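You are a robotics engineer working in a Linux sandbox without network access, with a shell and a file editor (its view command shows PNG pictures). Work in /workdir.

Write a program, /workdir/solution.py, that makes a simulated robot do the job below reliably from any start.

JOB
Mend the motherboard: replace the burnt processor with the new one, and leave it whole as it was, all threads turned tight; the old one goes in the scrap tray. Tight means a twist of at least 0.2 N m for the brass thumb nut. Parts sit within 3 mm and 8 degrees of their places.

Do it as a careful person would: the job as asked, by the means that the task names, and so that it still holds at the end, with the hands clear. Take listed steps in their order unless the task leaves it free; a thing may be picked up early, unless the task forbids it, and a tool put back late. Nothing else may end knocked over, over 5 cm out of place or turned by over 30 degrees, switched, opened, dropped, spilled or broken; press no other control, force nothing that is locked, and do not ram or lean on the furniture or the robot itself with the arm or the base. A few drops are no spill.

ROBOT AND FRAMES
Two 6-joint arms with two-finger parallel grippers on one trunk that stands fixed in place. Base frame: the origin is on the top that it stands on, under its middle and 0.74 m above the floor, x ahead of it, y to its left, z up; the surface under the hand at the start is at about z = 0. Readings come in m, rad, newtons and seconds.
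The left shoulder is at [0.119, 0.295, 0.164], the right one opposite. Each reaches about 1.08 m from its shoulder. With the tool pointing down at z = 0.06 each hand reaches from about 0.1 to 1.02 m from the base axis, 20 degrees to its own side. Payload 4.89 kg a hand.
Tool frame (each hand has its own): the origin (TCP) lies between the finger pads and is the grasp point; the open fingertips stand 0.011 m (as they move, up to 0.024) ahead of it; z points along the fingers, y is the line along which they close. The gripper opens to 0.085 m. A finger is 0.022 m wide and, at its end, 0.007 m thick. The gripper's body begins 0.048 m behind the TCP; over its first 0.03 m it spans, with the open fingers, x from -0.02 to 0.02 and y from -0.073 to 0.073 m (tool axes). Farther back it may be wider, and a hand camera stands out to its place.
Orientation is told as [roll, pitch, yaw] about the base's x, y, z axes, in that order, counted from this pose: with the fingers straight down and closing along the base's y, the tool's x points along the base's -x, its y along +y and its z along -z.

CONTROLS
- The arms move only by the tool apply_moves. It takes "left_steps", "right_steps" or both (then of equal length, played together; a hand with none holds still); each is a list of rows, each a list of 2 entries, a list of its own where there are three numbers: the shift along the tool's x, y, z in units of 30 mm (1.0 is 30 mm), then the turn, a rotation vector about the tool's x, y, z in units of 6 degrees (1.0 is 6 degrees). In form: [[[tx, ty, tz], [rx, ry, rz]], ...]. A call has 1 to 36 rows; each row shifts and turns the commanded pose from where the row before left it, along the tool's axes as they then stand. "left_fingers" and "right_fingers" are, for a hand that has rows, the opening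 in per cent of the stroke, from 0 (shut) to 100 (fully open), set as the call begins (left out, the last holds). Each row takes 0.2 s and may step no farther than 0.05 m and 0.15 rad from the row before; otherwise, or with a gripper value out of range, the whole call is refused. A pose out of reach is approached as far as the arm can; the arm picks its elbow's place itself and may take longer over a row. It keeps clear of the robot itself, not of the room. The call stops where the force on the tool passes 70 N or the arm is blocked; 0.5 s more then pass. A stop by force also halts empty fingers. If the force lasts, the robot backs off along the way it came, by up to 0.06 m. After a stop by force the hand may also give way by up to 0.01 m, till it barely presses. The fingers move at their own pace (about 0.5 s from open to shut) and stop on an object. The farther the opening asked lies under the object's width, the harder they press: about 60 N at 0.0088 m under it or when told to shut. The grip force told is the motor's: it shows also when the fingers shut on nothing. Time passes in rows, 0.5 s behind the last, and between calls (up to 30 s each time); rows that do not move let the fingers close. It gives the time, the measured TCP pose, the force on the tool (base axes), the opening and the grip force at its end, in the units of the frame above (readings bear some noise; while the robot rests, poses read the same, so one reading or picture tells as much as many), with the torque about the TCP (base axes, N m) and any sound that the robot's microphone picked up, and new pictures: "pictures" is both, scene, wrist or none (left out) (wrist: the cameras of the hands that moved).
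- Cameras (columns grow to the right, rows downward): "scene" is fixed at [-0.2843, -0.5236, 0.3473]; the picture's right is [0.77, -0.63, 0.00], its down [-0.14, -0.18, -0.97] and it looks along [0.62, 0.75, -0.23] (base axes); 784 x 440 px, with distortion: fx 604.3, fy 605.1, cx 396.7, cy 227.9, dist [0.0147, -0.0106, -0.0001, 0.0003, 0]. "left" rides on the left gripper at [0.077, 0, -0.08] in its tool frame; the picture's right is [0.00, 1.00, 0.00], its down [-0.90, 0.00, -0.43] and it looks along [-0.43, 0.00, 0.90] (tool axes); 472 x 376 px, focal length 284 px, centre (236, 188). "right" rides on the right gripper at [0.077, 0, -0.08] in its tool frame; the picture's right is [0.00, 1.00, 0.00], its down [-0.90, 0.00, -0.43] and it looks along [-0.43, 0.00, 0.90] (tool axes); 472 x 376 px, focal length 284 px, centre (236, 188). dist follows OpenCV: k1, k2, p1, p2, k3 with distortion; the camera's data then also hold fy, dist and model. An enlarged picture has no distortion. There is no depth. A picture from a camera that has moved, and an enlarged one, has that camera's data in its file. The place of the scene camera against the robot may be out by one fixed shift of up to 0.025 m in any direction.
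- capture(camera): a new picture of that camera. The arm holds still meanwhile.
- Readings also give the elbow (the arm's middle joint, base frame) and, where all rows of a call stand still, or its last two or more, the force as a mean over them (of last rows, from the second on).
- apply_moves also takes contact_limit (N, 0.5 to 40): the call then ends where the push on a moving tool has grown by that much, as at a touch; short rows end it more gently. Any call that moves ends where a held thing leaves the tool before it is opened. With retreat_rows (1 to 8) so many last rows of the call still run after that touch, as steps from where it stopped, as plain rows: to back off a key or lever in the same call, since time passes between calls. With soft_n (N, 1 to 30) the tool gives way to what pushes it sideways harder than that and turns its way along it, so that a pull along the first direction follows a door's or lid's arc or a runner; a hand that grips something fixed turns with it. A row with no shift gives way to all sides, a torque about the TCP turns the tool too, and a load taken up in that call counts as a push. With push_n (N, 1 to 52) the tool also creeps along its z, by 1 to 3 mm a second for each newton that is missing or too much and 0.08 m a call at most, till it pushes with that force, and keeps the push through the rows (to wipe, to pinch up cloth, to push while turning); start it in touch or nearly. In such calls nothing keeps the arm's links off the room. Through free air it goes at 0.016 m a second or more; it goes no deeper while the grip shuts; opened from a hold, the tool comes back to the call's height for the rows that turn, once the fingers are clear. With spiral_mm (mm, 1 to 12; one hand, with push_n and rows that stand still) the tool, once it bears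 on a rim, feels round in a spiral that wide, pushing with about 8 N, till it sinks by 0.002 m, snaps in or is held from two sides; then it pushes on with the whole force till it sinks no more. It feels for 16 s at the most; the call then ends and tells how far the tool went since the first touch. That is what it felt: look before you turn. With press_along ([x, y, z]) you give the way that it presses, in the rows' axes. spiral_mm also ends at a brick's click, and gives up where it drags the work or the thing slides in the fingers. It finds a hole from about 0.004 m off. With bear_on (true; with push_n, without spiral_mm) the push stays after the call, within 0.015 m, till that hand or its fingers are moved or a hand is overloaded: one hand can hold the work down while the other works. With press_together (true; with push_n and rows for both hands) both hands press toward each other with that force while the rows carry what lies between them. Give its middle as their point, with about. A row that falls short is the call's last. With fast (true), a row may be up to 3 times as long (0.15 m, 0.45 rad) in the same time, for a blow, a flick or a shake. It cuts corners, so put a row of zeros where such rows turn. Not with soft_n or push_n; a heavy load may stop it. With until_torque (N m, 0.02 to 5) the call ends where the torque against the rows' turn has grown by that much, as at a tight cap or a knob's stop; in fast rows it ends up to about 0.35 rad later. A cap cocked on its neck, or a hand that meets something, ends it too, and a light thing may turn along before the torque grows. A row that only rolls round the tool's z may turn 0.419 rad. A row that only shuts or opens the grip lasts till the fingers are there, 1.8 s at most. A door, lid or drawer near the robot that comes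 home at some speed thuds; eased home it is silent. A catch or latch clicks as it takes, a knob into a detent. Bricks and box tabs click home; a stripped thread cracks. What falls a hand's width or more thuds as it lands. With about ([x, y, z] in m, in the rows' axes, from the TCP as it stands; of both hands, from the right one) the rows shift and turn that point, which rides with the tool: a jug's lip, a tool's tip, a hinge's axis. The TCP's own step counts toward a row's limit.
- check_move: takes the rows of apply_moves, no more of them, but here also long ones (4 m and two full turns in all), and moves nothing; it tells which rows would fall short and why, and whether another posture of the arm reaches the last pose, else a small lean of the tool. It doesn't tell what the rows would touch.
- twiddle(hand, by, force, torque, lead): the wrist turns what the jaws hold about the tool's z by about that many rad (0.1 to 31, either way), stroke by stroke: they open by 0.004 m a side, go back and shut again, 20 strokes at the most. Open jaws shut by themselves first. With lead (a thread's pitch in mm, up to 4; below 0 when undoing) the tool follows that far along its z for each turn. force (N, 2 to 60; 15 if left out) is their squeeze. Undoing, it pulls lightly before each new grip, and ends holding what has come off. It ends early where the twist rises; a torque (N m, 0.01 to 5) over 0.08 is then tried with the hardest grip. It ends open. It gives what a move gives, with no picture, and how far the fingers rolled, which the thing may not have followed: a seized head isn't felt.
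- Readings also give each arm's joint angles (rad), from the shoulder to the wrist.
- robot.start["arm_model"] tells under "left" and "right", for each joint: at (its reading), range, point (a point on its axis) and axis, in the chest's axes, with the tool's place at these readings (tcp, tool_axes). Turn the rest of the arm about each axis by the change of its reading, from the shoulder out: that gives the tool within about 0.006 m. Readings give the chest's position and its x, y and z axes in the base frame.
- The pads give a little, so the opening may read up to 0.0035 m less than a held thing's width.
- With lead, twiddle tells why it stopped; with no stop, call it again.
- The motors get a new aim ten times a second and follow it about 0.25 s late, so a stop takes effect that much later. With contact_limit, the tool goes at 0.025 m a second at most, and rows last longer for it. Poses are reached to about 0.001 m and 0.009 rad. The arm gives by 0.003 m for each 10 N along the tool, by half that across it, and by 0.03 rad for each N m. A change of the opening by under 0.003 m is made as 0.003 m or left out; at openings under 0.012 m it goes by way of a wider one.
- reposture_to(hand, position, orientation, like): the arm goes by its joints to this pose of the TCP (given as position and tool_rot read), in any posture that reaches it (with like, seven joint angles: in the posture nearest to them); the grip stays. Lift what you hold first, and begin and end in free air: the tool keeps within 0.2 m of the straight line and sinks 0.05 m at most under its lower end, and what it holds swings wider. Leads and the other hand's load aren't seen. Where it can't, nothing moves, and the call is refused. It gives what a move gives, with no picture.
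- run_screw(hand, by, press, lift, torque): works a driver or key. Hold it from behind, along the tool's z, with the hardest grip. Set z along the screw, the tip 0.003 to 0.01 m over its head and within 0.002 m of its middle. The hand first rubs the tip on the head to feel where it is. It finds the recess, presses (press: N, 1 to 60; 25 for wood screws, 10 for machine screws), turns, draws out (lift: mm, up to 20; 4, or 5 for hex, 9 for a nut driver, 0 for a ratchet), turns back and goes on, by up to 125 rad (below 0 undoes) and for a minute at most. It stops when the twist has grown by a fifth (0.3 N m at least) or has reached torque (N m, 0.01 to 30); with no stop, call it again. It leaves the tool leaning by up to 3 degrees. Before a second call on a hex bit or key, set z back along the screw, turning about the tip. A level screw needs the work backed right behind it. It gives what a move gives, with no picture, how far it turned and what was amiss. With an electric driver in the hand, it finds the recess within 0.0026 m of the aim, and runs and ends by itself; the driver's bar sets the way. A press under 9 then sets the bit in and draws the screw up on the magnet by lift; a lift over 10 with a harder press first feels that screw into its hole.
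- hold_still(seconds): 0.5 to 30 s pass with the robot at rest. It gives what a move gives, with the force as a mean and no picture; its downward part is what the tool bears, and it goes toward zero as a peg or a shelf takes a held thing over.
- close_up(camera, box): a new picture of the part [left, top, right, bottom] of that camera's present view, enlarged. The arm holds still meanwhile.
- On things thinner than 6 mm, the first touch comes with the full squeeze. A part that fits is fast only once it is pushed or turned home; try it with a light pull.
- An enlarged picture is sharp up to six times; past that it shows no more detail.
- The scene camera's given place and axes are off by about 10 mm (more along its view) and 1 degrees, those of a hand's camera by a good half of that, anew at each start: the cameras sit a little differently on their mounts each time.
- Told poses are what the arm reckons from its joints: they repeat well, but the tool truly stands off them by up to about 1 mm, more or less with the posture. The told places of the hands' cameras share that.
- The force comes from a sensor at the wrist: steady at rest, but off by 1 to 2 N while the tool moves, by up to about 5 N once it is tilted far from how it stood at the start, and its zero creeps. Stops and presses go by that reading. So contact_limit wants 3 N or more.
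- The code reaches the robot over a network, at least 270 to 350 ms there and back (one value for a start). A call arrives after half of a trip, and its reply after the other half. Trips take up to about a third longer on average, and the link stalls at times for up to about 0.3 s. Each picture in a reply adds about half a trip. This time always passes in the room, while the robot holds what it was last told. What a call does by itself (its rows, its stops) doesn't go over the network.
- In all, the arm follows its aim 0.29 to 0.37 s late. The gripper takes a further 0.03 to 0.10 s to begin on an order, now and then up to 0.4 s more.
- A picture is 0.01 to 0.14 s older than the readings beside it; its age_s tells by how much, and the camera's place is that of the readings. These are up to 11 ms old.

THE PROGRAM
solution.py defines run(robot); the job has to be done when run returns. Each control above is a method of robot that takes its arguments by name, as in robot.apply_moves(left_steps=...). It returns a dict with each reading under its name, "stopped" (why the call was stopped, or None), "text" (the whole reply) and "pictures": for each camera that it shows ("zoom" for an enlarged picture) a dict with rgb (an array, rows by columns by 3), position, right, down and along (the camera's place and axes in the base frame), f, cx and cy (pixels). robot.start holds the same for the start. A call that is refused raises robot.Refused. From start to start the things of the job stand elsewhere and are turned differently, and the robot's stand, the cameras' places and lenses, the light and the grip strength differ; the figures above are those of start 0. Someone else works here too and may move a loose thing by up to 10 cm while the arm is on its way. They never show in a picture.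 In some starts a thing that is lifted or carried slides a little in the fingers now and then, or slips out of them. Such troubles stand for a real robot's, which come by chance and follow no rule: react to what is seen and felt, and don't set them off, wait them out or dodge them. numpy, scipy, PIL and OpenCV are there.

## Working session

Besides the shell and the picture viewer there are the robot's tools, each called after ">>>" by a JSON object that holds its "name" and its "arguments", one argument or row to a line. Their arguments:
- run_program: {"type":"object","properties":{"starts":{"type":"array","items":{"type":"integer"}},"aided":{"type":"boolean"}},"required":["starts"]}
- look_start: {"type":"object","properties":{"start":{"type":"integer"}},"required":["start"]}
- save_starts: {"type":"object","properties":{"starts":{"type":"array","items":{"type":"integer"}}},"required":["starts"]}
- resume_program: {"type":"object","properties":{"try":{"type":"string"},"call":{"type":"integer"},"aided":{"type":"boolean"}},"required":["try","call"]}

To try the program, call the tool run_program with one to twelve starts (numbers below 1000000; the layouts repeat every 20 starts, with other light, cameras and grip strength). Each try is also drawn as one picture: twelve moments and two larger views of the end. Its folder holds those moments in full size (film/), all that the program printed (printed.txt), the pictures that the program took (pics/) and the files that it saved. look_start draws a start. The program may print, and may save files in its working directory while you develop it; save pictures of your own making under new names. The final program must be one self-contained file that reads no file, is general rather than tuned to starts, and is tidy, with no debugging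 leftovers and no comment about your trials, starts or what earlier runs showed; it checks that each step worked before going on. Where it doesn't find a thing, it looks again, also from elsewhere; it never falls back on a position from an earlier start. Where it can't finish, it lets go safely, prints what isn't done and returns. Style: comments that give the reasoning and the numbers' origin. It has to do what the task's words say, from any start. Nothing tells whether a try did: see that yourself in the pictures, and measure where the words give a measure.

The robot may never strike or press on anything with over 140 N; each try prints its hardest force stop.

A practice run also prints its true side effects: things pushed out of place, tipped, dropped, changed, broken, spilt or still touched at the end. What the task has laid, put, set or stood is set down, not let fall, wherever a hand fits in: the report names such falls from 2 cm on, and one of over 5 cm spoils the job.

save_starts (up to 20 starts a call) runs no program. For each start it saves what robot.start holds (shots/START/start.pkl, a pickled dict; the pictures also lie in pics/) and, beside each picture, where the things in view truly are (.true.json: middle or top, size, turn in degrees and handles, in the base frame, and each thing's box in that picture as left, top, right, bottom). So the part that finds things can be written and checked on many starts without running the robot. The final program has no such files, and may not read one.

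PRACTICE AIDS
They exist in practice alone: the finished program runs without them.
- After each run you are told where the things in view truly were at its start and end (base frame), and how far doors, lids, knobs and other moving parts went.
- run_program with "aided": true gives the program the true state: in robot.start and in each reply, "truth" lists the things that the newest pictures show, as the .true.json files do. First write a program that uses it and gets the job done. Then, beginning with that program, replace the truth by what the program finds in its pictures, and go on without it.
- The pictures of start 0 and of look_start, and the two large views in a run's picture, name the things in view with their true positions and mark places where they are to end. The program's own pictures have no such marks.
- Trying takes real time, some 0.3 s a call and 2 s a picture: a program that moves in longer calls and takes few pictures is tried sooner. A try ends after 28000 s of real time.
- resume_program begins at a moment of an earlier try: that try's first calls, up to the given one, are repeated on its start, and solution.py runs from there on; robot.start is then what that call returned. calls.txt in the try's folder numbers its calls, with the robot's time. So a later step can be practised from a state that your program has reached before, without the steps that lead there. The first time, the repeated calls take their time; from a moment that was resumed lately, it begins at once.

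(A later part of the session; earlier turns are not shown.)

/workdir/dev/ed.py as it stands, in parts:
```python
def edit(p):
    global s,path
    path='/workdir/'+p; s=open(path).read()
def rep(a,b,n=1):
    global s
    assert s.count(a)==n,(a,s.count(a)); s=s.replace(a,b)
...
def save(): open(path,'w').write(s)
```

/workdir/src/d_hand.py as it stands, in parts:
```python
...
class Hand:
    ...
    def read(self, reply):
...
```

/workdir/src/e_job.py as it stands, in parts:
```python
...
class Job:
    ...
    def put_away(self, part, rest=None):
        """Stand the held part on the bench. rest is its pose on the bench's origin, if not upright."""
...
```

```bash
cd /workdir && cat src/e_job.py | sed -n 1,620p
```

```text
# ---------------------------------------------------------------------------- the job

class Thing:
    """Something on the bench, and where it is believed to be."""

    def __init__(self, name, shape, period, body=None):
        self.name, self.shape, self.body = name, shape, body or shape
        self.period = period        # the turn after which it looks the same; 0 if it is round
        self.frame = None
        self.doubtful = False       # it may lie anywhere, and any way up

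    def middle(self):
        return apply(self.frame, self.shape.middle)

    def is_upright(self):
        return tilt_of(self.frame) < 4 * DEG


class Part(Thing):
    """A thing that is carried. For its seat it is gripped across its x."""

    def __init__(self, name, shape, period, width, tips, opening, seat_y, seat_z, entry, slack):
        super().__init__(name, shape, period)
        self.width = width * MM
        self.tips = tips * MM           # height of the fingertips over its foot
        self.opening = opening * MM     # of the fingers going down round it
        self.in_board = shift(0, seat_y * MM, seat_z * MM)
        self.entry = entry * MM         # this far over its seat it is clear of studs or guides
        self.slack = slack * MM         # seen higher than this over its seat, it stands on a rim
        self.seat = None
        self.grip = None                # its pose in the tool's frame
        self.gripped_shape = None
        self.height_error = 0.0         # of the camera's measure, where the part is known to sit
        self.wrist_end = WRIST_RANGE    # how far the wrist gets clockwise at its seat

    def is_seated(self, frame):
        return np.linalg.norm((frame - self.seat)[:3, 3]) < 9 * MM


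LEANS = np.arange(-40, 71, 10) * DEG        # beyond them the camera or the wrist meets the bench
ANY_YAW = (90, 0, 180, -90, 45, 135, -45, -135)     # degrees, the wrist's easiest first
FAR_LEAN = 38 * DEG                         # leaning more, the tool brings the arm down among things
Grasp = namedtuple('Grasp', 'tool width opening')

PITCH = 1 * MM              # of the studs' thread
THREAD = 6.2 * MM           # a nut comes free this far over its seat
SNUG = 0.6 * MM             # the nuts wait this far over their seats till both are on
TIGHT = 0.3                 # N m; the job asks for 0.2, and the sensor is good to 0.03
LIGHT_GRIP, HARD_GRIP = 5 * MM, 10 * MM     # asked under the width: about 35 N and 60 N
CARRY_HEIGHT, CARRY_STEP = 12 * MM, 18 * MM     # low and at 0.09 m/s: what slips does not tumble
ROOM = 0.13                 # the camera stands out 0.1 m from the TCP
INNER_REACH = 0.26          # an upright tool gets no nearer than 0.24 m to the arm's axis
SURVEY = ((0.42, -0.52), (0.3, -0.22), (0.28, 0.0))
FURTHER_SURVEY = ((0.3, 0.15), (0.5, -0.2), (0.2, -0.1), (0.35, -0.7))


def is_new(tool, tried):
    """Whether a tool pose differs from all those tried, by 8 degrees or 12 mm."""
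    return all(np.abs(tool - other)[:3, :3].max() > 0.14 or np.abs(tool - other)[:3, 3].max() > 12 * MM
               for other in tried)


class Job:
    def __init__(self, robot):
        self.robot = robot
        self.hand, self.idle_hand = Hand(robot, 'right'), Hand(robot, 'left')
        self.eye = Eye(robot, self.hand)
        self.bench = Bench()
        self.bumps = 0
        half, full = np.pi, 2 * np.pi
        self.board = Thing('board', board_shape(), full, BOARD_BODY)
        self.tray = Thing('scrap tray', tray_shape(), half, TRAY_BODY)
        self.pad = Thing('pad', pad_shape(), half / 2, PAD_BODY)
        # name, shape, period, width, fingertip height, opening, seat y and z, entry height, slack
        self.fan = Part('fan', fan_shape(), half, 55, 1.5, 72, 0, 68, 13, 1.5)
        self.nuts = [Part(f'{name} thumb nut', nut_shape(), 0, 25.6, 2.5, 38, y, 65, 29, 1.5)
                     for name, y in (('first', -STUD_Y), ('second', STUD_Y))]
        self.bar = Part('clamp bar', bar_shape(), half, 14, 3.2, 30, 0, 55.7, 39, 2.5)
        self.sink = Part('heat sink', sink_shape(), half, 50, 12, 66, 0, 31.8, 10, 1.5)
        self.old, self.new = (
            Part(f'{name} processor', processor_shape(*colours), full, 40, -3, 52, 0, 26, 8, 1.2)
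            for name, *colours in (('burnt', 'brown', 'olive'), ('new', 'grey', 'green')))
        self.cooler = [self.fan, *self.nuts, self.bar, self.sink]       # from the top down
        self.parts = [*self.cooler, self.old, self.new]

    def steps(self):
        """The job as (what it achieves, function, arguments)."""
        steps = [('the board, tray and new processor found', self.survey)]
        steps += [(f'the {part.name} taken off', self.take_off, part) for part in self.cooler]
        steps += [('the burnt processor laid in the scrap tray', self.scrap)]
        steps += [(f'the {part.name} put on', self.put_on, part)
                  for part in (self.new, self.sink, self.bar)]
        steps += [(f'the {nut.name} screwed on', self.screw_on, nut) for nut in self.nuts]
        steps += [('the thumb nuts turned tight', self.tighten)]
        steps += [('the fan pushed on', self.put_on, self.fan)]
        steps += [('the scrap tray checked', self.check_scrap)]
        return steps

    # ------------------------------------------------------------------------ finding things

    def survey(self):
        """Map the bench from over the leaflet's top, then calibrate the camera on the board."""
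        # Parked so, the left arm has its shoulder turned away from the board and its elbow drawn
        # back, and its wrist stays 0.1 m under the wall shelf.
        self.idle_hand.rise(0.42)
        self.idle_hand.move(upright(0.45, 0.2, 0.5, 0))
        self.hand.rise(0.4)
        views, things = [], (self.board, self.tray, self.pad)
        for k, place in enumerate(SURVEY + FURTHER_SURVEY):
            self.hand.move(upright(*place, 0.4, 90 * DEG), gap=OPEN)
            views.append(self.eye.wide())
            if k + 1 >= len(SURVEY):
                self.learn_bench_colour(views)
                if all([self.spot(thing, views) for thing in things]):
                    break
        else:
            missing = [thing.name for thing in things if thing.frame is None]
            raise Trouble('cannot see the ' + ' or the '.join(missing))
        views += self.calibrate()
        for view in views:
            view.camera = view.told @ self.eye.mount_error
            self.bench.add(view)
        for thing in (self.tray, self.pad):         # once more, with the camera's true place
            thing.frame = find(views[:k + 1], thing.shape, thing.frame, (0.024, 0.024, 0),
                               (0, 0, 5 * DEG), 4 * MM, RESTING, count=1).frame
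        self.bench.finish(things)
        for part in self.parts:
            part.seat = part.frame = self.board.frame @ part.in_board
        self.new.frame = self.pad.frame @ shift(z=16 * MM)      # on the pad's pedestal

    def learn_bench_colour(self, views):
        """The bench is what most of the survey pictures show."""
        if self.eye.bench_chroma is None:
            samples = np.concatenate([chroma(view.rgb[:250:4, ::4]).reshape(-1, 2) for view in views])
            mode = np.median(samples, axis=0)
            for _ in range(5):
                mode = samples[np.linalg.norm(samples - mode, axis=1) < 0.12].mean(0)
            self.eye.bench_chroma = mode
            for view in views:
                view.bench_chroma = mode

    def glimpses(self, thing, view, count, way_up=np.eye(4), height=0):
        """The fits anywhere in a wide view that have the thing's colours."""
        eye, shape = view.camera[:3, 3], thing.shape
        middle = eye + view.camera[:3, 2] * (height - eye[2]) / view.camera[2, 2]
        reach = 0.7 * eye[2]
        swing = thing.period / 2 if abs(way_up[2, 2]) > 0.5 else np.pi
        fits = find_all([view], shape, lying(shape, way_up, middle), (reach, reach, 0), (0, 0, swing),
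                        max(shape.radius / 12, 4 * MM), RESTING, count=count)
        return [fit for fit in fits if fit.colour > 0.45]

    def spot(self, thing, views):
        """Find a large thing in the survey views."""
        if thing.frame is None:
            fits = [fit for view in views for fit in self.glimpses(thing, view, 2) if fit.met > 0.4]
            if fits:
                thing.frame = max(fits, key=merit).frame
        return thing.frame is not None

    def calibrate(self):
        """Find the board and the error of the camera's told place together. Views from four
        sides separate the two, shifted views fix the yaw, near and leaning ones the rest."""
        shape, rough = self.board.shape, self.board.frame
        self.hand.move(upright(rough[0, 3], rough[1, 3], 0.4, 90 * DEG))
        views, sightings = [], []
        for yaw, aside, height, lean in ((90, 0, 0.25, 0), (180, 0.05, 0.19, 0), (180, -0.05, 0.19, 0),
                                         (90, 0, 0.2, 25), (90, 0, 0.125, 0), (0, 0.05, 0.19, 0),
                                         (0, -0.05, 0.19, 0), (-90, 0, 0.2, 0), (-90, 0, 0.125, 0)):
            goal = rough @ upright(0, aside, height, yaw * DEG) @ turn(y=lean * DEG)
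            if not self.hand.can_reach(goal):
                continue
            self.hand.move(goal)
            view = self.eye.wide()
            views.append(view)
            fit = find([view], shape, rough, (0.03, 0.03, 0.021), (0, 0, 4 * DEG), 3 * MM, LOOSE, count=2)
            if fit.met > 0.55:
                seen, pixels, _ = view.outline(shape, fit.frame)
                sightings.append((view, shape.points[seen][::3], pixels[::3]))
                if len(sightings) == 1:
                    rough = shift(*fit.frame[:2, 3]) @ turn(z=yaw_of(fit.frame))
        if len(sightings) < 4:
            raise Trouble('cannot make out the board')
        # The mount is good to about 8 mm and 0.6 degrees; the board lies on the bench, at z = 0.
        spread = np.array([8 * MM] * 3 + [0.6 * DEG] * 3 + [0.03, 0.03, 5 * DEG])

        def unknowns(x):
            x = x * spread
            return twist(x[:6]), shift(*rough[:2, 3] + x[6:8]) @ turn(z=yaw_of(rough) + x[8])

        def misfit(x):
            error, frame = unknowns(x)
            return np.concatenate([x] + [
                (view.project(apply(inv(view.told @ error) @ frame, points)) - pixels).ravel() / 1.5
                for view, points, pixels in sightings])

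        solution = np.zeros(9)
        for loss in ('soft_l1', 'cauchy'):      # the second all but ignores a view that was misread
            solution = optimize.least_squares(misfit, solution, loss=loss).x
        self.eye.mount_error, self.board.frame = unknowns(solution)
        return views

    def see(self, thing, guess):
        """Whether an upright thing lies about there, seen from where the hand is. Notes its pose."""
        view = self.eye.close(thing.shape, guess, 15 * MM)
        fit = find([view], thing.shape, guess, (0.02, 0.02, 0), (0, 0, thing.period / 2),
                   thing.shape.radius / 16 + 0.5 * MM, RESTING)
        if fit.met < 0.55 or merit(fit) < 0.7:
            return False
        thing.frame = fit.frame
        return True

    def sight(self, thing, guess):
        """The same from close above it; for a part, from straight over its grasp."""
        grasp = self.usual_grasp(thing, guess) if isinstance(thing, Part) else None
        hover = self.raised(grasp.tool) if grasp else next(self.hovers(guess[:3, 3], 0.15), None)
        return hover is not None and self.travel(hover, OPEN) and self.see(thing, guess)

    def views_round(self, place, radius, count):
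        """Close views of a place from different sides."""
        views, corners = [], place + lattice(*[[-radius, radius]] * 3)
        for hover in self.hovers(place, 0.11):
            if self.travel(hover, OPEN):
                views.append(self.eye.enlarged(corners))
            if len(views) == count:
                break
        return views

    def inspect(self, thing, place):
        """The believable fits of a thing about there, in any pose. In plain view, true ones come to
        a merit of 1.0 to 1.4 and false ones to 0.75."""
        views = self.views_round(place, thing.shape.radius + 0.02, 3)
        if len(views) < 2:
            return []
        # The bare socket looks like a processor, so a fit that overlaps it has to be the better one.
        socket = refine(views, thing.shape, self.board.frame @ shift(z=SOCKET_FOOT * MM), np.eye(3), RESTING)
        fits = [fit for fit in find_anyhow(views, thing.shape, thing.period, place)
                if merit(fit) > 0.8 and self.may_lie(thing, fit)
                and (merit(fit) > merit(socket) + 0.06 or distance(fit.frame, socket.frame) > 0.03)]
        # Nothing but their colours tells the two processors apart.
        return [fit for fit in fits if fit.colour > 0.3 or thing not in (self.old, self.new)]

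    def may_lie(self, thing, fit):
        """Whether the thing would be borne by something there, without being sunk into the bench or
        board, or taken for another part, the socket or (being red) the tray's wall. Loose things may
        have given way to it. A very good fit is believed anywhere over the bench: somebody may have
        moved a part under it, or it may reach under the board's edge."""
        outside, middle = (apply(fit.frame, points) for points in (thing.shape.skin, thing.shape.middle))
        over_board = Relief([self.board], -4 * MM).under(outside) > (PCB_TOP - 1) * MM
        borne = (self.relief(6 * MM, thing).clearance(outside) < 5 * MM
                 and (outside[over_board, 2] > (PCB_TOP - 3.5) * MM).all())
        others = [part.middle() for part in self.parts if part is not thing and not part.doubtful]
        others.append(apply(self.board.frame, [0, 0, SOCKET_FOOT * MM]))
        return (outside[:, 2].min() > -2.5 * MM and (borne or merit(fit) > 1.05)
                and np.linalg.norm(others - middle, axis=1).min() > 6 * MM
                and not (thing is self.bar and middle[2] < Relief([self.tray], 2 * MM).under(middle)))

    def suspects(self, thing, view):
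        """Places in a wide view where the thing may lie, on the bench or on something,
        the likeliest first."""
        shape, places = thing.shape, []
        fits = [fit for way_up, height in product(shape.ways_up, (0, 0.025))
                for fit in self.glimpses(thing, view, 4, way_up, height)]
        known = [view.pixels(part.middle()) for part in self.parts      # its twin, if it has one
                 if part is not thing and part.shape.radius == shape.radius]
        for frame, _, _ in sorted(fits, key=merit, reverse=True):
            middle = apply(frame, shape.middle)
            pixel = view.pixels(middle)
            if (self.bench.room(middle) > -0.02         # the leaflet has pictures of the parts
                    and all(np.linalg.norm(pixel - other) > 0.014 * view.scale(frame) for other in known)):
< truncated lines 270-335 >
...ons(hover, hand_skin(OPEN)).max() <= 0 and self.hand.can_reach(hover):
                yield hover

    # ------------------------------------------------------------------------ getting about

    def within_reach(self, places):
        reach = self.hand.reach(places)
        return (reach > INNER_REACH + 0.02) & (reach < 0.75)

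    def relief(self, margin, without=None):
        return Relief([thing for thing in (self.board, self.tray, self.pad, *self.parts)
                       if thing not in (without, self.hand.load)], margin)

    def skin(self, gap=None):
        """Points on the outside of the hand and its load, in the tool's frame. The fingers of an empty
        hand count both as they stand and at the opening that they are to take."""
        part = self.hand.load
        if part:
            return np.r_[hand_skin(self.hand.gap), apply(part.grip, part.shape.skin)]
        return np.r_[hand_skin(self.hand.gap), hand_skin(self.hand.gap if gap is None else gap)]

    def outside(self, tool, skin):
        """The points of a hand's skin at a pose, and those of the arm."""
        return apply(tool, skin), self.hand.arm_skin(tool)

    def intrusions(self, tool, skin):
        return np.array([self.bench.intrusion(points) for points in self.outside(tool, skin)])

    def safe_heights(self, tools, gap=None):
        """The lowest TCP heights at which the hand may move sideways through these poses."""
        if self.hand.load:      # it may swing between the pads, and then a long part dips far
            relief = self.relief(16 * MM)
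            clear = max(CARRY_HEIGHT, self.hand.load.shape.radius * np.sin(27 * DEG))
        else:
            relief, clear = self.relief(26 * MM), 35 * MM
        skin = self.skin(gap)
        return np.array([tool[2, 3] - min(map(relief.clearance, self.outside(tool, skin))) + clear
                         for tool in tools])

    def routes(self, a, b):
        """The corners of ways between two places. Each centimetre too near to a tall thing or to the
        arm's own axis makes a way count three times longer. A load goes round things rather than
        over them. The last way is for a narrow pass, where only the arm's reach does not give."""
        bench = self.bench
        inside = INNER_REACH - self.hand.reach(bench.cells)
        tolls = 1 + 300 * np.maximum(ROOM - bench.clearance, 0)
        if self.hand.load:
            tolls += 60 * self.relief(30 * MM).under(bench.cells)
        for berth in (0, 0.1):
            yield bench.simple_way(a, b, tolls + 300 * np.maximum(inside + berth, 0))
        yield a, self.board.frame[:2, 3], b
        yield bench.winding_way(a, b, tolls + 1500 * np.maximum(inside, 0))

    def paths(self, goal, gap, lift):
        """Paths to a pose that go so much higher than the low things ask.
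        They differ in their route and in where the tool turns."""
        hand = self.hand
        step = CARRY_STEP if hand.load else ROW_SHIFT
        start, end = hand.tool[:3, 3], goal[:3, 3]
        axes_at, angle = hand.turning(goal)
        if distance(hand.tool, goal) < 4 * MM and angle < 4 * DEG:      # all but straight up or down
            yield hand.line(goal, step)
        for route in self.routes(start[:2], end[:2]):
            corners = np.repeat([[*place, start[2]] for place in route], 2, axis=0)
            even = np.cumsum(np.linalg.norm(np.diff(corners, axis=0, prepend=[start]), axis=1) + 1e-9)
            sudden = [np.arange(len(corners)) > 2 * k for k in np.roll(range(len(route)), -1)]
            for shares in (even / even[-1], *sudden):
                way = hand.stations(corners, shares, angle, step)
                tools = [pose(axes_at(share), place) for *place, share in way]
                heights = self.safe_heights(tools, gap) + lift
                heights[[0, -1]] = np.maximum(heights[[0, -1]], [start[2], end[2]])
                # Climb and sink at a slope of 1.5; in a turn the camera goes round at 0.1 m.
                legs = np.diff(way, axis=0, prepend=way[:1]) * [1, 1, 0, 0.1 * angle]
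                gone = np.cumsum(np.linalg.norm(legs, axis=1))
                way[:, 2] = (heights - 1.5 * np.abs(gone - gone[:, None])).max(1)
                way = np.r_[way[:1], way, [[*end, 1]]]
                yield hand.through(way[:, :3], way[:, 3], goal, min(1.5 * step, ROW_SHIFT + 2 * MM))

    def ways(self, goal, gap):
        """The paths that have room: first those round the tall things, then those over the leaflet's
        foot. Those over everything come last, for what falls from there may end anywhere."""
        hand, skin = self.hand, self.skin(gap)
        # A path may come a little nearer to things than its ends, or there might be none.
        allowed = np.maximum(self.intrusions(hand.tool, skin), self.intrusions(goal, skin)) + Bench.CELL
        for lift in (0, OVER_LEAFLET):
            tight = []
            for path in self.paths(goal, gap, lift):
                if any(hand.locks(tool, 30 * DEG) for tool in path):
                    continue
                near = [points for tool in path if (self.intrusions(tool, skin) > allowed).any()
                        for points in self.outside(tool, skin)]
                if not near:
                    yield path
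                elif self.bench.is_free(np.concatenate(near), 0.03):
                    tight.append(path)
            yield from tight

    def straightened(self, tool, gap=None, most=FAR_LEAN):
        """A tool that leans more than that is moved and turned upright. Gives the pose for it,
        in a list that is empty if there is no need or no room."""
        if tilt_of(tool @ DOWN) < most:
            return []
        stop = upright(*tool[:3, 3], yaw_of(tool @ DOWN))
        stop[2, 3] = max(stop[2, 3], self.safe_heights([stop], gap)[0])
        return [stop] if self.intrusions(stop, self.skin(gap)).max() <= 0 else []

    def travel(self, goal, gap=None):
        """Go to a pose; an empty hand takes that opening on the way. True if it got there.
        If there is no way, or the arm falls short on it, it tries once more with the tool upright."""
        hand = self.hand
        gap = None if hand.load else gap
        for most in (FAR_LEAN, 5 * DEG):
            stops = [stop for end in (hand.tool, goal) for stop in self.straightened(end, gap, most)]
            for stop in (*stops, goal):
                path = next(filter(hand.can_follow, self.ways(stop, gap)), None)
                arrived = path is not None and hand.follow(path, gap)
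                if path is not None and hand.reply['stopped']:
                    self.back_off()
                    return False
            if arrived:
                return True
        return False

    def back_off(self):
        """The hand has met something that was not known to be there. It must not keep doing so."""
        self.hand.rise(self.hand.tool[2, 3] + 0.05)
        self.bumps += 1
        if self.bumps > 2:
            raise Trouble('something unseen is in the way')

    def can_reach(self, tool):
        """Whether the hand can come down to a pose, with the arm clear of things."""
        hand, arm, over = self.hand, self.hand.arm_skin(tool), self.raised(tool)
        return (not hand.locks(tool) and self.bench.is_free(arm) and self.relief(0.02).clearance(arm) > 0.01
                and hand.can_reach(*self.straightened(over), over, tool))

    def raised(self, tool):
        """The pose over this one from which its surroundings are in good view."""
        return shift(z=0.07) @ tool

    # ------------------------------------------------------------------------ holding things

    def usual_grasp(self, part, frame, failed=()):
        """The grasp of an upright part that suits its seat, or None if there is no way to it.
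        Close to the arm's own base the tool has to lean; that is about the closing line,
        so the pads stay flat."""
        askew = wrap(yaw_of(frame) - yaw_of(part.seat), np.pi) if part.period else 0
        seated, opening = part.is_seated(frame) and abs(askew) < 30 * DEG, part.opening
        if seated:      # only in line with the seat do the fingers pass between its guides
            opening = min(opening + 2 * distance(frame, part.seat) + 0.022 * np.tan(abs(askew)), OPEN)
            frame = shift(*(part.seat - frame)[:2, 3]) @ frame @ turn(z=-askew)
        checks = [(self.relief(margin, part), hand_skin(gap))
                  for margin, gap in ((2 * MM, opening), (0, part.width))]
        if part.period:
            yaws = (90, -90)
        else:
            frame, yaws = shift(*frame[:3, 3]), ANY_YAW
        for lean, yaw in product((0, -15, 15, -24, 24), yaws):
            tool = (frame @ upright(0, 0, part.tips, yaw * DEG) @ turn(y=lean * DEG)
                    @ shift(z=-tip_lead(part.width)))
            if not seated:
                lack = max(0, *(0.7 * MM - relief.clearance(apply(tool, skin)) for relief, skin in checks))
                if lack > 4.5 * MM - min(part.tips, 0) or not self.bench.is_free(apply(tool, checks[0][1])):
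                    continue
                tool = shift(z=lack) @ tool
            if is_new(tool, failed) and self.can_reach(tool):
                return Grasp(tool, part.width, opening)
        return None

    def close_on(self, width, squeeze=HARD_GRIP):
        """Shut the fingers. True if they stop at that width."""
        self.hand.set_gap(max(width - squeeze, 0))
        return -3.2 * MM < self.hand.gap - width < 2 * MM

    def note_grip(self, part):
        """Measure a part that has just been gripped the usual way and still rests. The fingers
        have drawn it to their middle and squared it up."""
        hand = self.hand
        level = turn(z=yaw_of(hand.tool @ DOWN))
        guess = shift(*part.frame[:3, 3]) @ level @ turn(z=-90 * DEG)
        if part.period and abs(wrap(yaw_of(guess) - yaw_of(part.frame))) > 90 * DEG:
            guess = guess @ turn(z=np.pi)
        guess = shift(*-hand.tool[:3, 1] * (inv(hand.tool) @ guess)[1, 3] * [1, 1, 0]) @ guess
        view = self.eye.close(part.shape, guess, 8 * MM)
        fit = find([view], part.shape, guess, (4 * MM, 1.4 * MM, 0), (0, 0, 0), 0.7 * MM, GRIPPED,
                   level[:3, :3])
        if fit.met < 0.45:
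            return False
        part.grip = inv(hand.tool) @ fit.frame
        part.gripped_shape = as_seen(view, part.shape, fit.frame)
        hand.load = part
        return True

    def reach_for(self, grasp):
        """Come down round a part, in the plane of the pads, and shut the fingers on it."""
        hand, across = self.hand, grasp.tool[:3, 1]
        back = shift(*0.025 * (Z - across[2] * across)) @ grasp.tool
        if not self.travel(shift(z=0.01) @ back, grasp.opening):
            return False
        hand.move(back)
        hand.move(grasp.tool, step=5 * MM, contact_limit=5)
        if hand.tool[2, 3] - grasp.tool[2, 3] < 2 * MM and self.close_on(grasp.width):
            return True
        hand.release(grasp.opening)
        hand.move(shift(z=0.01) @ back, step=CARRY_STEP)
        return False

    def pick(self, part):
        """Find a part, stand it upright if it is not, grip it and lift it a little."""
        hand, failed = self.hand, []
        for _ in range(16):
            self.locate(part)
            grasp = self.usual_grasp(part, part.frame, failed) if part.is_upright() else None
            if grasp is None:
                self.set_right(part, failed)
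                continue
            if self.reach_for(grasp):
                if self.note_grip(part):
                    # Slowly: the fan's sleeves let go with a jerk, at up to 40 N.
                    lift = part.entry + 8 * MM if part.is_seated(part.frame) else CARRY_HEIGHT
                    hand.rise(hand.tool[2, 3] + lift, step=5 * MM)
                    return
                self.let_go(grasp.opening)
            failed.append(grasp.tool)
            self.take_stock(part)
            part.doubtful = True
        raise Trouble(f'cannot grip the {part.name}')

    def check_grip(self, part):
        """Look at the held part, which may have slid or swung between the pads.
        Gives its pose, or None if it cannot be made out."""
        def is_credible(fit):
            """Between the pads, unlike the socket below; and not edge-on, which fits any few lines."""
            x, _, z = apply(inv(tool) @ fit.frame, shape.points).T
            return (((np.abs(x) < 12 * MM) & (z < tip_lead(part.width))).any()
                    and unit(apply(inv(fit.frame), view.camera[:3, 3]))[2] > 0.2)

        tool = self.hand.tool
        expected, axes, shape = tool @ part.grip, tool[:3, :3], part.gripped_shape
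        view = self.eye.close(shape, expected, 12 * MM)
        fit = refine([view], shape, expected, axes, HELD)
        others = find_all([view], shape, expected, (15 * MM, 0, 15 * MM), (0, 60 * DEG, 0), 1.5 * MM,
                          SLID, axes, count=8)
        slid = max(filter(is_credible, others), key=merit, default=fit)
        if merit(slid) > merit(fit) + 0.04:
            fit = slid
        if fit.met < 0.5:
            return None
        part.grip = inv(tool) @ fit.frame
        return fit.frame

    def tool_for(self, part, frame):
        """The tool pose that puts the held part at frame."""
        return frame @ inv(part.grip)

    def lower(self, goal):
        """Go down to a pose, or till the load bears. The arm gives 0.3 mm a newton and stops
        0.3 s late, so 2 mm rows overshoot by under 10 N."""
        self.hand.move(shift(z=-1.5 * MM) @ goal, step=2 * MM, contact_limit=5)

    def let_go(self, opening):
        hand = self.hand
        hand.release(opening)
        hand.move(shift(z=0.025) @ hand.tool, step=0.01)

    def set_down(self, part, frame):
        """Carry the held part to a level place and stand it there. False if there is no way."""
        hand, goal = self.hand, self.tool_for(part, frame)
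        if not self.travel(shift(z=CARRY_HEIGHT + 6 * MM) @ goal):
            return False
        self.lower(goal)
        part.frame = shift(*(hand.tool - goal)[:2, 3]) @ frame
        # If it bears early, it has slid or something lies there.
        part.doubtful = hand.tool[2, 3] - goal[2, 3] > 4 * MM - min(part.tips, 0)
        self.let_go(min(hand.gap + 12 * MM, OPEN))
        return True

    def put_away(self, part, rest=None):
        """Stand the held part on the bench. rest is its pose on the bench's origin, if not upright."""
        if rest is None:        # it may have swung farther than the tool can lean everywhere
            lean = np.arctan2(part.grip[0, 2], -part.grip[2, 2])
            lacking = np.clip(lean, -25 * DEG, 25 * DEG) - lean
            rest = lying(part.shape, turn(*lacking * part.grip[1, :3]), np.zeros(3))
        for _ in range(8):
            frame = self.free_place(part, rest)
            done = self.set_down(part, frame)
```

```bash
cd /workdir && cat src/e_job.py | sed -n 620,1140p
```

```text
            done = self.set_down(part, frame)
            if not done or part.doubtful:
                self.bench.bare &= np.linalg.norm(self.bench.cells[:, :2] - frame[:2, 3], axis=1) > 0.04
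            if done:
                return
        raise Trouble(f'no way to put the {part.name} down')

    def free_place(self, part, rest):
        """A pose on the bare bench for the held part, as near as there is room for it and the hand."""
        def radius(thing):
            return max(thing.shape.radius, thing.opening / 2 + 0.02)

        def away(place):
            return np.linalg.norm(bench.cells[:, :2] - place[:2], axis=1)

        hand, idle, bench = self.hand, self.idle_hand, self.bench
        taken = np.any([bench.under(thing.shape, thing.frame, 0.015)
                        for thing in (self.board, self.tray, self.pad)], axis=0)
        # The robot keeps its hand some way off the other arm's shoulder.
        spare = [bench.distance_from(taken) - radius(part), bench.clearance - ROOM,
                 away(idle.base + idle.wrist_offset * idle.elbow_axis(idle.tool)[:2]) - 0.22]
        spare += [away(other.middle()) - radius(part) - radius(other) - 0.01
                  for other in self.parts if other is not part]
        # On a crowded bench a tighter place has to do: a centimetre less counts as 0.5 m of way.
        cost = away(hand.tool[:3, 3]) - 50 * np.minimum(spare, 0).sum(0)
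        usable = bench.bare & self.within_reach(bench.cells) & (np.min(spare, axis=0) > -0.05)
        relief, skin = self.relief(12 * MM), np.r_[hand_skin(OPEN), self.skin()]
        best_yaw = yaw_of(hand.tool @ DOWN) - yaw_of(self.tool_for(part, rest) @ DOWN)
        if rest[2, 2] < 0.5 and abs(rest[2, 2] - part.frame[2, 2]) < 0.2:
            best_yaw += 135 * DEG       # it stays overturned: the next grasp needs other ways to lean
        while usable.any():
            place = bench.cells[np.argmin(np.where(usable, cost, np.inf))]
            for yaw in (0, 45, -45, 90, -90, 135, -135, 180):
                frame = shift(*place) @ turn(z=best_yaw + yaw * DEG) @ rest
                tool = self.tool_for(part, frame)
                if (relief.is_clear(apply(tool, skin), 10 * MM)
                        and self.intrusions(tool, skin).max() < -0.01 and self.can_reach(tool)):
                    return frame
            usable &= away(place) > 0.03
        raise Trouble(f'no room to put the {part.name} down')

    def persist(self, part, attempt):
        """Repeat an attempt with a part till it has worked; a dropped part is picked up again."""
        for _ in range(8):
            try:
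                if attempt():
                    return
            except Dropped:
                print(f'The {part.name} has slipped out of the fingers.')
                part.frame, part.doubtful = self.hand.tool @ part.grip, True
                self.hand.rise(self.hand.tool[2, 3] + 0.05)
        raise Trouble(f'the {part.name} does not get to its place')

    # ------------------------------------------------------------------------ things lying askew

    def take_stock(self, part):
        """Look at the loose things round a part that gives trouble. It may have pushed them aside,
        or lie on one that somebody has moved here from up to 0.1 m off."""
        for other in (self.tray, *(other for other in self.parts if not other.is_seated(other.frame))):
            gap = np.linalg.norm(other.middle() - part.middle()) - other.shape.radius - part.shape.radius
            if other is not part and gap < 0.11 and not other.doubtful:
                with suppress(Trouble):     # it may be hidden under the part
                    self.locate(other)

    def odd_grasps(self, part):
        """Every grasp of the part as it lies that is clear of its surroundings, with its drawbacks.
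        A poor pinch, or one with no margin round it, is a last resort, and best made upright."""
        outside = apply(part.frame, part.shape.skin)
        pinches = [(apply(part.frame, middle), part.frame[:3, :3] @ line, width, margin, play,
                    30 * (poor + (not margin)))
                   for middle, line, width, poor in part.shape.pinches
                   for margin, play in ((2 * MM, 12 * MM), (0, 6 * MM))]
        if part in (self.old, self.new) and distance(part.frame, part.seat) < 12 * MM:
            # Turned between the socket's guides, it is taken by the corners that stick out.
            x, _, z = apply(inv(part.seat), outside).T
            middle = apply(part.seat, [(x.max() + x.min()) / 2, 0, z.mean()])
            pinches.append((middle, part.seat[:3, 0], np.ptp(x), 0, 12 * MM, 4))
        asides = np.linspace(-1, 1, 5) * (9 if part.period else 6) * MM     # a round thing squirts out sooner
        for middle, line, width, margin, play, drawback in pinches:
            if abs(line[2]) > 0.6:
                continue
            relief, opening = self.relief(margin, part), min(width + play, OPEN)
            skin, fingers = np.r_[hand_skin(opening), hand_skin(width)], finger_solids(opening)
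            down = line[2] * line - Z
            down /= np.linalg.norm(down)
            for across, lean, aside in product((line, -line), LEANS, asides):
                base = pose(np.array([np.cross(across, down), across, down]).T, middle) @ turn(y=lean)
                for depth in np.array([10, 7, 4, 2, 0]) * MM:      # of the fingertips past the middle
                    tool = base @ shift(aside, 0, depth - tip_lead(width))
                    points, held = apply(tool, skin), apply(inv(tool), outside)
                    # The part must keep off the palm and lie nowhere in the open fingers' way down.
                    if (relief.clearance(points) > 0.8 * MM and self.bench.is_free(points)
                            and ((held[:, 2] > -42 * MM) | (held[:, 0] < -45 * MM)).all()
                            and not blocked(held, down @ tool[:3, :3], fingers).any()):
                        cost = lean ** 2 + 2 * abs(line[2]) + 30 * abs(aside) - 80 * depth
                        yield Grasp(tool, width, opening), cost + drawback * (1 + abs(lean))

    def rests(self, part, grasp):
        """The ways to stand a part so gripped on the bench, turned about the closing line:
        (how far from upright that leaves it, the tool's lean, its pose on the bench's origin)."""
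        grip, skin = inv(grasp.tool) @ part.frame, hand_skin(grasp.width)
        for down, rank in part.shape.downs:
            x, y, z = grip[:3, :3] @ down
            if abs(y) > 0.3:
                continue
            wanted = np.arctan2(-x, z)
            lean = np.clip(wanted, LEANS[0], LEANS[-1])
            if abs(wanted - lean) > (part.shape.tipping if rank == 0 else 0):
                continue
            tool = DOWN @ turn(y=lean)
            tool = shift(z=-apply(tool @ grip, part.shape.skin)[:, 2].min()) @ tool
            drop = max(2 * MM - apply(tool, skin)[:, 2].min(), 0)       # so that the hand clears the bench
            if drop < (3 if rank or wanted != lean else 6) * MM:        # flat on its foot it lands safely
                rest = shift(z=drop) @ tool @ grip
                yield rank + 0.5 * (wanted != lean), lean, shift(*-apply(rest, part.shape.middle)[:2]) @ rest

    def set_right(self, part, failed):
        """Move a part that lies askew or hemmed in to a free place, as upright as one grasp
        allows. The tool can lean by little more than a right angle in all, so a part that is
        upside down is stood on its side first. After three failures other means get their turn."""
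        hand, tried = self.hand, list(failed)
        if len(failed) > 2 and self.dig_out(part):
            return
        self.take_stock(part)
        on_edge = part is self.bar and abs(part.frame[2, 0]) > 0.98 and part.middle()[2] < 9 * MM
        if on_edge and self.topple(part) or len(failed) % 4 == 3 and self.drag_out(part, failed):
            return
        plans = [(10 * rank + cost + lean ** 2, grasp, rest) for grasp, cost in self.odd_grasps(part)
                 for rank, lean, rest in self.rests(part, grasp)]
        for _, grasp, rest in sorted(plans, key=lambda plan: plan[0]):
            if is_new(grasp.tool, tried):
                if self.can_reach(grasp.tool):
                    break
                tried.append(grasp.tool)
        else:
            if self.drag_out(part, failed) or self.dig_out(part):
                return
            raise Trouble(f'cannot reach the {part.name}')
        if self.reach_for(grasp):
            part.grip, hand.load = inv(grasp.tool) @ part.frame, part
            hand.rise(hand.tool[2, 3] + CARRY_HEIGHT, step=5 * MM)
            try:
                self.put_away(part, rest)
            except Trouble:     # nowhere is there room to lean so far
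                self.put_away(part)
        else:
            failed.append(grasp.tool)
        part.doubtful = True

    def stroke(self, part, aside, pull, yaws):
        """Rest the shut fingertips on a part's top, that far from its middle, and draw them along.
        False if they cannot get there."""
        hand, middle, skin = self.hand, part.middle() + aside, hand_skin(0)
        top, relief = apply(part.frame, part.shape.skin)[:, 2].max(), self.relief(2 * MM, part)
        for lean, yaw in product((0, -20, 20), yaws):
            tool = upright(*middle, yaw) @ turn(y=lean * DEG) @ shift(z=-tip_lead(0))
            tool = shift(z=top - apply(tool, skin)[:, 2].min()) @ tool
            points = swept(apply(tool, skin), pull)
            if not (relief.clearance(points) > -2 * MM and self.bench.is_free(points)
                    and self.can_reach(tool) and self.can_reach(shift(*pull) @ tool)
                    and self.travel(shift(z=0.035) @ tool, gap=0)):
                continue
            self.lower(shift(z=middle[2] - top) @ tool)
            on_top = hand.tool[2, 3] < tool[2, 3] + 3 * MM
            if on_top:      # the push takes about a second to build up
                hand.follow([hand.tool] * 5 + hand.line(shift(*pull) @ hand.tool, 2 * MM), push_n=5)
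                part.frame, part.doubtful = shift(*pull) @ part.frame, True
            hand.rise(hand.tool[2, 3] + 0.04)
            if on_top:
                return True
        return False

    def topple(self, bar):
        """Tip the bar off its narrow side, if there is room. Pushed, it only slides; so the fingers
        press on the last 2.5 mm of its top and draw that away. Their edge is 11 mm from the TCP."""
        ground = apply(bar.frame, bar.shape.middle + lattice([0], span(0.06, 0.01), span(0.04, 0.005)))
        if self.relief(3 * MM, bar).under(ground).any():
            return False
        yaw = np.arctan2(bar.frame[1, 2], bar.frame[0, 2])
        return any(self.stroke(bar, 13.5 * MM * way, 12 * MM * way, (yaw, yaw + np.pi))
                   for way in np.outer((1, -1), (np.cos(yaw), np.sin(yaw), 0)))

    def drag_out(self, part, failed):
        """Draw a part that the fingers cannot get round towards open ground, by a way not yet tried."""
        wide, narrow = (self.relief(margin, part) for margin in (14 * MM, -2 * MM))
        outside = apply(part.frame, part.shape.skin)

        def crowding(pull):
            return (wide.under(outside + pull).mean() + 0.1 * np.linalg.norm(pull)
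                    + max(-narrow.clearance(swept(outside, pull)), 0)
                    + 0.3 * max(ROOM - self.bench.room(part.middle() + pull), 0)
                    + (not is_new(shift(*part.middle() + pull), failed)))

        pulls = [np.r_[pull, 0] for reach in (0.015, 0.03) for pull in circle(reach, count=16)]
        for pull in sorted(pulls, key=crowding)[:6]:
            failed.append(shift(*part.middle() + pull))
            for aside in (0, 7 * MM * unit(pull)):      # beside a wall the fingers cannot get to its middle
                if self.stroke(part, aside, pull, np.array(ANY_YAW) * DEG):
                    return True
        return False

    def dig_out(self, part):
        """Free a nut or the bar that has fallen beside the rest of the cooler by taking that off.
        Over the new processor it is then built up again. False if that is not the trouble."""
        above = [other for other in self.cooler if other is not part and other.is_seated(other.frame)]
        beside = distance(part.frame, self.sink.seat) < STUD_Y * MM + part.shape.radius + 0.02
        if not (above and beside and part in (*self.nuts, self.bar)):
            return False
        print(f'Taking the cooler off to get at the {part.name}.')
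        for other in (*above, part):
            self.take_off(other)
        if self.new.is_seated(self.new.frame):
            for other in reversed(above):
                (self.screw_on if other in self.nuts else self.put_on)(other)
        return True

    # ------------------------------------------------------------------------ taking apart

    def take_off(self, part):
        def is_off():
            return not part.doubtful and part.is_upright() and part.frame[2, 3] < 2 * MM

        def attempt():
            if part in self.nuts and part.doubtful:     # it may have slid back onto its stud
                self.locate(part)
            if part in self.nuts and part.is_seated(part.frame):
                self.unscrew(part)
            else:
                self.pick(part)
            self.put_away(part)
            self.locate(part)
            return is_off()

        if not is_off():
            self.persist(part, attempt)

    def over_nut(self, nut, height):
        """The tool, turned as it is now, at the grip of a nut that is so high over its seat."""
        x, y, z = nut.seat[:3, 3]
        return upright(x, y, z + height + nut.tips + tip_lead(nut.width), yaw_of(self.hand.tool @ DOWN))

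    def reach_round(self, nut, height):
        """Bring the open fingers down round a nut on its stud."""
        hand = self.hand
        x, y = nut.seat[:2, 3]
        if not (self.travel(upright(x, y, 0.14, 90 * DEG), nut.opening)
                and hand.move(self.over_nut(nut, height + 0.02))
                and hand.move(self.over_nut(nut, height), step=5 * MM, contact_limit=5)):
            raise Trouble(f'something is in the way of the {nut.name}')

    def turn_wrist(self, nut, height, wrist):
        """Let go of a nut and turn the wrist to that angle."""
        hand = self.hand
        if hand.asked != nut.opening:
            hand.release(nut.opening)
        hand.roll(wrist - hand.wrist)
        if np.linalg.norm((hand.tool - self.over_nut(nut, height))[:3, 3]) > 0.8 * MM:
            hand.move(self.over_nut(nut, height))

    def regrip(self, nut, height, wrist, squeeze):
        """Grip a nut anew with the wrist at that angle. Gives the force reading of the free hand."""
        self.turn_wrist(nut, height, wrist)
        free = self.hand.force[2]
        if not self.close_on(nut.width, squeeze):
            raise Trouble(f'the {nut.name} is not on its stud')
        return free

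    def nut_height(self, nut, guess):
        """How high a nut on its stud is over its seat, or None if it cannot be made out."""
        frame = shift(z=guess) @ nut.seat
        view = self.eye.close(nut.shape, frame, 6 * MM)
        spread = np.array([0.15 * MM, 0.15 * MM, 5 * MM, 0.3 * DEG, 0.3 * DEG, 0.1 * DEG])
        fit = find([view], nut.shape, frame, (0, 0, 8 * MM), (0, 0, 0), 0.5 * MM, spread)
        return fit.frame[2, 3] - nut.seat[2, 3] - nut.height_error if fit.met > 0.4 else None

    def unscrew(self, nut):
        """Turn a nut up in strokes of the wrist's whole range till it can be lifted off."""
        hand, height = self.hand, nut.frame[2, 3] - nut.seat[2, 3]
        self.reach_round(nut, height)
        if height == 0:
            self.turn_wrist(nut, 0, WRIST_RANGE)
            if hand.wrist < WRIST_RANGE - 0.1:      # the camera has come near the other arm
                nut.wrist_end = hand.wrist - 0.2
                self.turn_wrist(nut, 0, nut.wrist_end)
            nut.height_error = np.clip(self.nut_height(nut, 0) or 0, -1.2 * MM, 1.2 * MM)
        stroke = nut.wrist_end + WRIST_RANGE
        climb = stroke / (2 * np.pi) * PITCH
        for k in range(round(2 * THREAD / climb)):
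            free = self.regrip(nut, height, nut.wrist_end, LIGHT_GRIP if k else HARD_GRIP)
            hand.roll(-stroke, -climb)
            height = min(height + climb, THREAD + 0.5 * MM)
            if height < THREAD - 0.5 * MM:
                continue
            # A nut that the thread still holds pulls back with about 7 N when raised by 3 mm.
            hand.play([[[0, 0, -0.1], [0, 0, 0]], STILL, STILL])
            if hand.force[2] > free - 3.5:
                break
            hand.move(self.over_nut(nut, height))
        else:
            raise Trouble(f'the {nut.name} does not come off')
        hand.move(self.over_nut(nut, height))
        self.regrip(nut, THREAD, hand.wrist_at(upright(*hand.tool[:3, 3], 90 * DEG)), HARD_GRIP)
        nut.frame = shift(z=THREAD) @ nut.seat
        if not self.note_grip(nut):
            raise Trouble(f'cannot make out the {nut.name}')
        hand.move(self.over_nut(nut, nut.entry + 5 * MM), step=5 * MM)

    def places_in_tray(self):
        """Poses for the burnt processor in the tray, the middle first. Off the middle the fingers
        (41 mm to either side at the rim's height) still clear the walls, 62 and 52 mm out."""
        for lean, (along_grip, across), quarter in product(
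                (0, 12, -12, 20, -20), [(0, 0), *product((-1, 1), repeat=2)], range(4)):
            inner = (62, 52) if quarter % 2 == 0 else (52, 62)
            yield (self.tray.frame @ turn(z=quarter * np.pi / 2)
                   @ shift(along_grip * (inner[0] - 44) * MM, across * (inner[1] - 28) * MM,
                           (4 + 20 * np.sin(abs(lean) * DEG)) * MM) @ turn(x=lean * DEG))

    def over_tray(self):
        """Carry the burnt processor over the tray, which may be moved meanwhile. Gives its place,
        or None if there is no way with this grasp."""
        hand, tray = self.hand, self.tray
        relief = self.relief(6 * MM, tray)
        for _ in range(4):
            for frame in self.places_in_tray():
                tool = self.tool_for(self.old, frame)
                if (abs(hand.wrist_at(tool) - hand.wrist) < 2.4
                        and relief.is_clear(apply(tool, self.skin()), 3 * MM) and self.can_reach(tool)
                        and self.travel(shift(z=26 * MM + CARRY_HEIGHT) @ tool)):       # over the rim
                    break
            else:
                return None
            before = tray.frame
            if not self.see(tray, before):
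                self.locate(tray)
            elif distance(before, tray.frame) < 4 * MM:
                return frame
        return None

    def is_scrapped(self):
        self.locate(self.tray)
        self.locate(self.old)
        x, y, z = apply(inv(self.tray.frame), self.old.middle())
        return abs(x) < 50 * MM and abs(y) < 40 * MM and z < 15 * MM

    def scrap(self):
        old = self.old

        def attempt():
            self.locate(self.tray)
            self.pick(old)
            frame = self.over_tray()
            if frame is None or not self.set_down(old, frame):
                self.put_away(old)
                return False
            old.frame = shift(*old.frame[:2, 3], 4 * MM) @ turn(z=yaw_of(old.frame))     # on its floor
            return self.is_scrapped()

        self.persist(old, attempt)

    def check_scrap(self):
        if not self.is_scrapped():
            self.scrap()

    # ------------------------------------------------------------------------ putting together

    def offer(self, part, target):
        """Bring the held part into its guides or onto its studs. True once it is down at target."""
        hand = self.hand
        clear = part.entry - (target[2, 3] - part.seat[2, 3]) + 2 * MM
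        rim = 9 * MM if part is self.fan else part.slack        # the fan's sleeves grip before it is down
        if not self.travel(shift(z=clear + 8 * MM) @ self.tool_for(part, target)):
            return False
        for _ in range(3):
            now = self.check_grip(part)
            if now is None or tilt_of(now) > 7 * DEG:       # it has swung: better gripped anew
                return False
            goal = self.tool_for(part, target)
            hand.move(shift(z=clear) @ goal, step=5 * MM, contact_limit=8)
            hand.settle(shift(z=clear) @ goal)
            hand.snapped = False
            self.lower(goal)
            now = self.check_grip(part)
            if now is not None and now[2, 3] - target[2, 3] > rim:
                hand.play([STILL] * 2, push_n=6, spiral_mm=4)       # it bears on a rim: feel round
                now = self.check_grip(part)
            if part is self.fan and now is not None and distance(now, target) < 2.5 * MM:
                now = self.push_home(part)
            # One camera tells a part that has slid to about 3 mm along its line of sight.
            if now is not None and np.linalg.norm((now - target)[:3, 3]) < 3.5 * MM:
                return True
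            hand.rise(goal[2, 3] + clear + 8 * MM, step=5 * MM)
        return False

    def push_home(self, part):
        """A push fit takes up to 45 N. It goes home by only 1.2 mm, so the ear tells it best."""
        for force in (25, 40, 52):
            if not self.hand.snapped:
                self.hand.play([STILL] * 8, push_n=force)
        return self.check_grip(part)

    def misfit(self, part):
        """How far any corner of a part is over or under its seat, seen from two sides."""
        shape = part.shape
        views = self.views_round(apply(part.seat, shape.middle), shape.radius, 2)
        fit = find(views, shape, part.seat, [2 * MM] * 3, [3 * DEG] * 3, 1 * MM, LOOSE, count=2)
        if fit.met < 0.45 or distance(fit.frame, part.seat) > 2.5 * MM:
            part.doubtful = True
            return np.inf
        part.frame = fit.frame
        return np.abs(apply(fit.frame, shape.corners()) - apply(part.seat, shape.corners()))[:, 2].max()

    def put_on(self, part):
        # What still measures high when it has been seated anew is likely the camera's error.
        tolerances = (part.slack + extra * MM for extra in chain([0.2, 0.6], repeat(1.5)))

        def attempt():
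            self.pick(part)
            # A nut slides down the stud as far as the thread's start.
            target = shift(z=THREAD * (part in self.nuts)) @ part.seat
            if not self.offer(part, target):
                self.put_away(part)
                return False
            part.frame = target
            if part in self.nuts:
                self.hand.release(part.opening)
                return True
            self.let_go(part.opening)
            return self.misfit(part) < next(tolerances)

        self.persist(part, attempt)

    def screw_on(self, nut):
        """Run a nut down to just over the bar. The bar rocks on the heat sink's edge, so a nut
        that goes lower than its seat lifts the other end six times as much."""
        hand, height = self.hand, THREAD
        self.put_on(nut)
        for _ in range(20):
            if height < SNUG + 0.1 * MM:
                break
            stroke = min(nut.wrist_end + WRIST_RANGE, (height - SNUG) / PITCH * 2 * np.pi)
            drop = stroke / (2 * np.pi) * PITCH
            # Every stroke ends at the wrist angle from which the seated nut was measured.
            self.regrip(nut, height, nut.wrist_end - stroke, LIGHT_GRIP)
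            hand.play([[[0, 0, 1 * MM / 0.03], [0, 0, 0]]])         # 3 N, so that the thread catches
            if hand.roll(stroke, drop, until_torque=0.15):
                height -= drop
            elif height > THREAD - 2 * MM:      # it has caught askew: back, and once more
                hand.roll(-WRIST_RANGE - hand.wrist, -PITCH)
            else:
                break
            self.turn_wrist(nut, height, nut.wrist_end)
            seen = self.nut_height(nut, height)
            if seen is not None:    # good to 0.3 mm; the turns tell more once the thread has caught
                height += (seen - height) * (0.4 if abs(seen - height) < 0.6 * MM else 1)
        else:
            raise Trouble(f'the {nut.name} does not run down its thread')
        nut.frame = shift(z=height) @ nut.seat
        hand.release(nut.opening)
        hand.rise(0.14)

    def twist_tight(self, nut):
        """Turn a nut till it takes the torque. Gives its height over the seat."""
        hand, height = self.hand, nut.frame[2, 3] - nut.seat[2, 3]
        self.reach_round(nut, height)
        hand.settle(self.over_nut(nut, height))
        for _ in range(4):
            hand.read(self.robot.twiddle(hand=hand.side, by=2 * np.pi, force=30, torque=TIGHT,
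                                         lead=PITCH / MM))
            if 'torque asked for' in hand.reply['text']:
                break
        else:
            raise Trouble(f'the {nut.name} does not come tight')
        hand.release(nut.opening)
        self.turn_wrist(nut, 0, nut.wrist_end)
        height = self.nut_height(nut, 0) or 0
        nut.frame = shift(z=height) @ nut.seat
        hand.rise(0.14)
        return height

    def tighten(self):
        """Each nut loads the other through the bar, so the one tightened first is gone over again.
        A nut that ends high would keep the fan from going home: then the other is backed off."""
        first, second = self.nuts
        for _ in range(3):
            if self.twist_tight(second) < 1.5 * MM:
                self.twist_tight(first)
                self.twist_tight(second)
                return
            self.reach_round(first, 0)
            self.regrip(first, 0, first.wrist_end, HARD_GRIP)
            self.hand.roll(-np.pi, -PITCH / 2)
            self.hand.release(first.opening)
        raise Trouble('the clamp bar does not come down level')

    def withdraw(self):
        """Put down what is held, right where it is if need be, and take the hand away."""
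        hand = self.hand
        if hand.load:
            with suppress(Trouble, Dropped):
                self.put_away(hand.load)
        if hand.load:
            with suppress(Dropped):
                self.lower(shift(z=-hand.tool[2, 3]) @ hand.tool)
            self.let_go(min(hand.gap + 12 * MM, OPEN))
        hand.rise(0.2)
        hand.rise(0.32, gap=OPEN)


def run(robot):
    job = Job(robot)
    steps = job.steps()
    try:
        while steps:
            _, function, *arguments = steps[0]
            function(*arguments)
            steps.pop(0)
        print('The motherboard is mended.')
    except (Trouble, robot.Refused) as reason:
        print(f'Stopped: {reason}. Not done: ' + '; '.join(step[0] for step in steps) + '.')
    job.withdraw()
```

```bash
cd /workdir && python3 - <<'E'
exec(open('dev/ed.py').read())
edit('src/e_job.py')
rep("            with suppress(Trouble, Dropped):\n                self.put_away(hand.load)","            with suppress(Trouble, Dropped, self.robot.Refused):\n                self.put_away(hand.load)")
save()
E
dev/build.sh; time python3 dev/mock.py 4 2>&1 | tail -8; cat dev/au.sh; cat dev/drops.py
```

```text
2290 solution.py
768 The motherboard is mended.
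771 done 771.5000000000177
#!/bin/bash
cd /workdir; export OMP_NUM_THREADS=1 OPENBLAS_NUM_THREADS=1
python3 dev/audit2.py $1 0 1 2 3 4 5 6 7 8 9 > /tmp/a1.txt 2>&1 & python3 dev/audit2.py $1 10 11 12 13 14 15 16 17 18 19 > /tmp/a2.txt 2>&1; wait; cat /tmp/a1.txt /tmp/a2.txt | tr -s ' ' | cut -c1-250
# drop what is carried, at random places on the way
_drop = {'count': {}, 'P': 0.35, 'MAX': 1, 'SALT': 3}
_travel = Job.travel
def _travel2(self, goal, gap=None):
    hand, part = self.hand, self.hand.load
    rng = _drop.setdefault('rng', np.random.default_rng(int(abs(self.eye.mount_error[0, 3]) * 1e5) + 1000 * _drop.get('SALT', 0)))
    if part and _drop['count'].get(part.name, 0) < _drop['MAX'] and rng.random() < _drop['P']:
        path = next(filter(hand.can_follow, self.ways(goal, None)), None)
        if path is not None:
            _drop['count'][part.name] = _drop['count'].get(part.name, 0) + 1
            near = [k for k, T in enumerate(path) if self.relief(0.01).under(T[:3, 3]) > 0]
            k = rng.choice(near) if near and rng.random() < 0.7 else rng.integers(len(path))
            hand.follow(path[:k + 1]); _say('  PRINT DROP', part.name, _six(hand.tool @ part.grip))
            hand.release(hand.gap + 0.006); raise Dropped
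    return _travel(self, goal, gap)
Job.travel = _travel2
real	0m4.548s
user	0m4.465s
sys	0m0.196s
```

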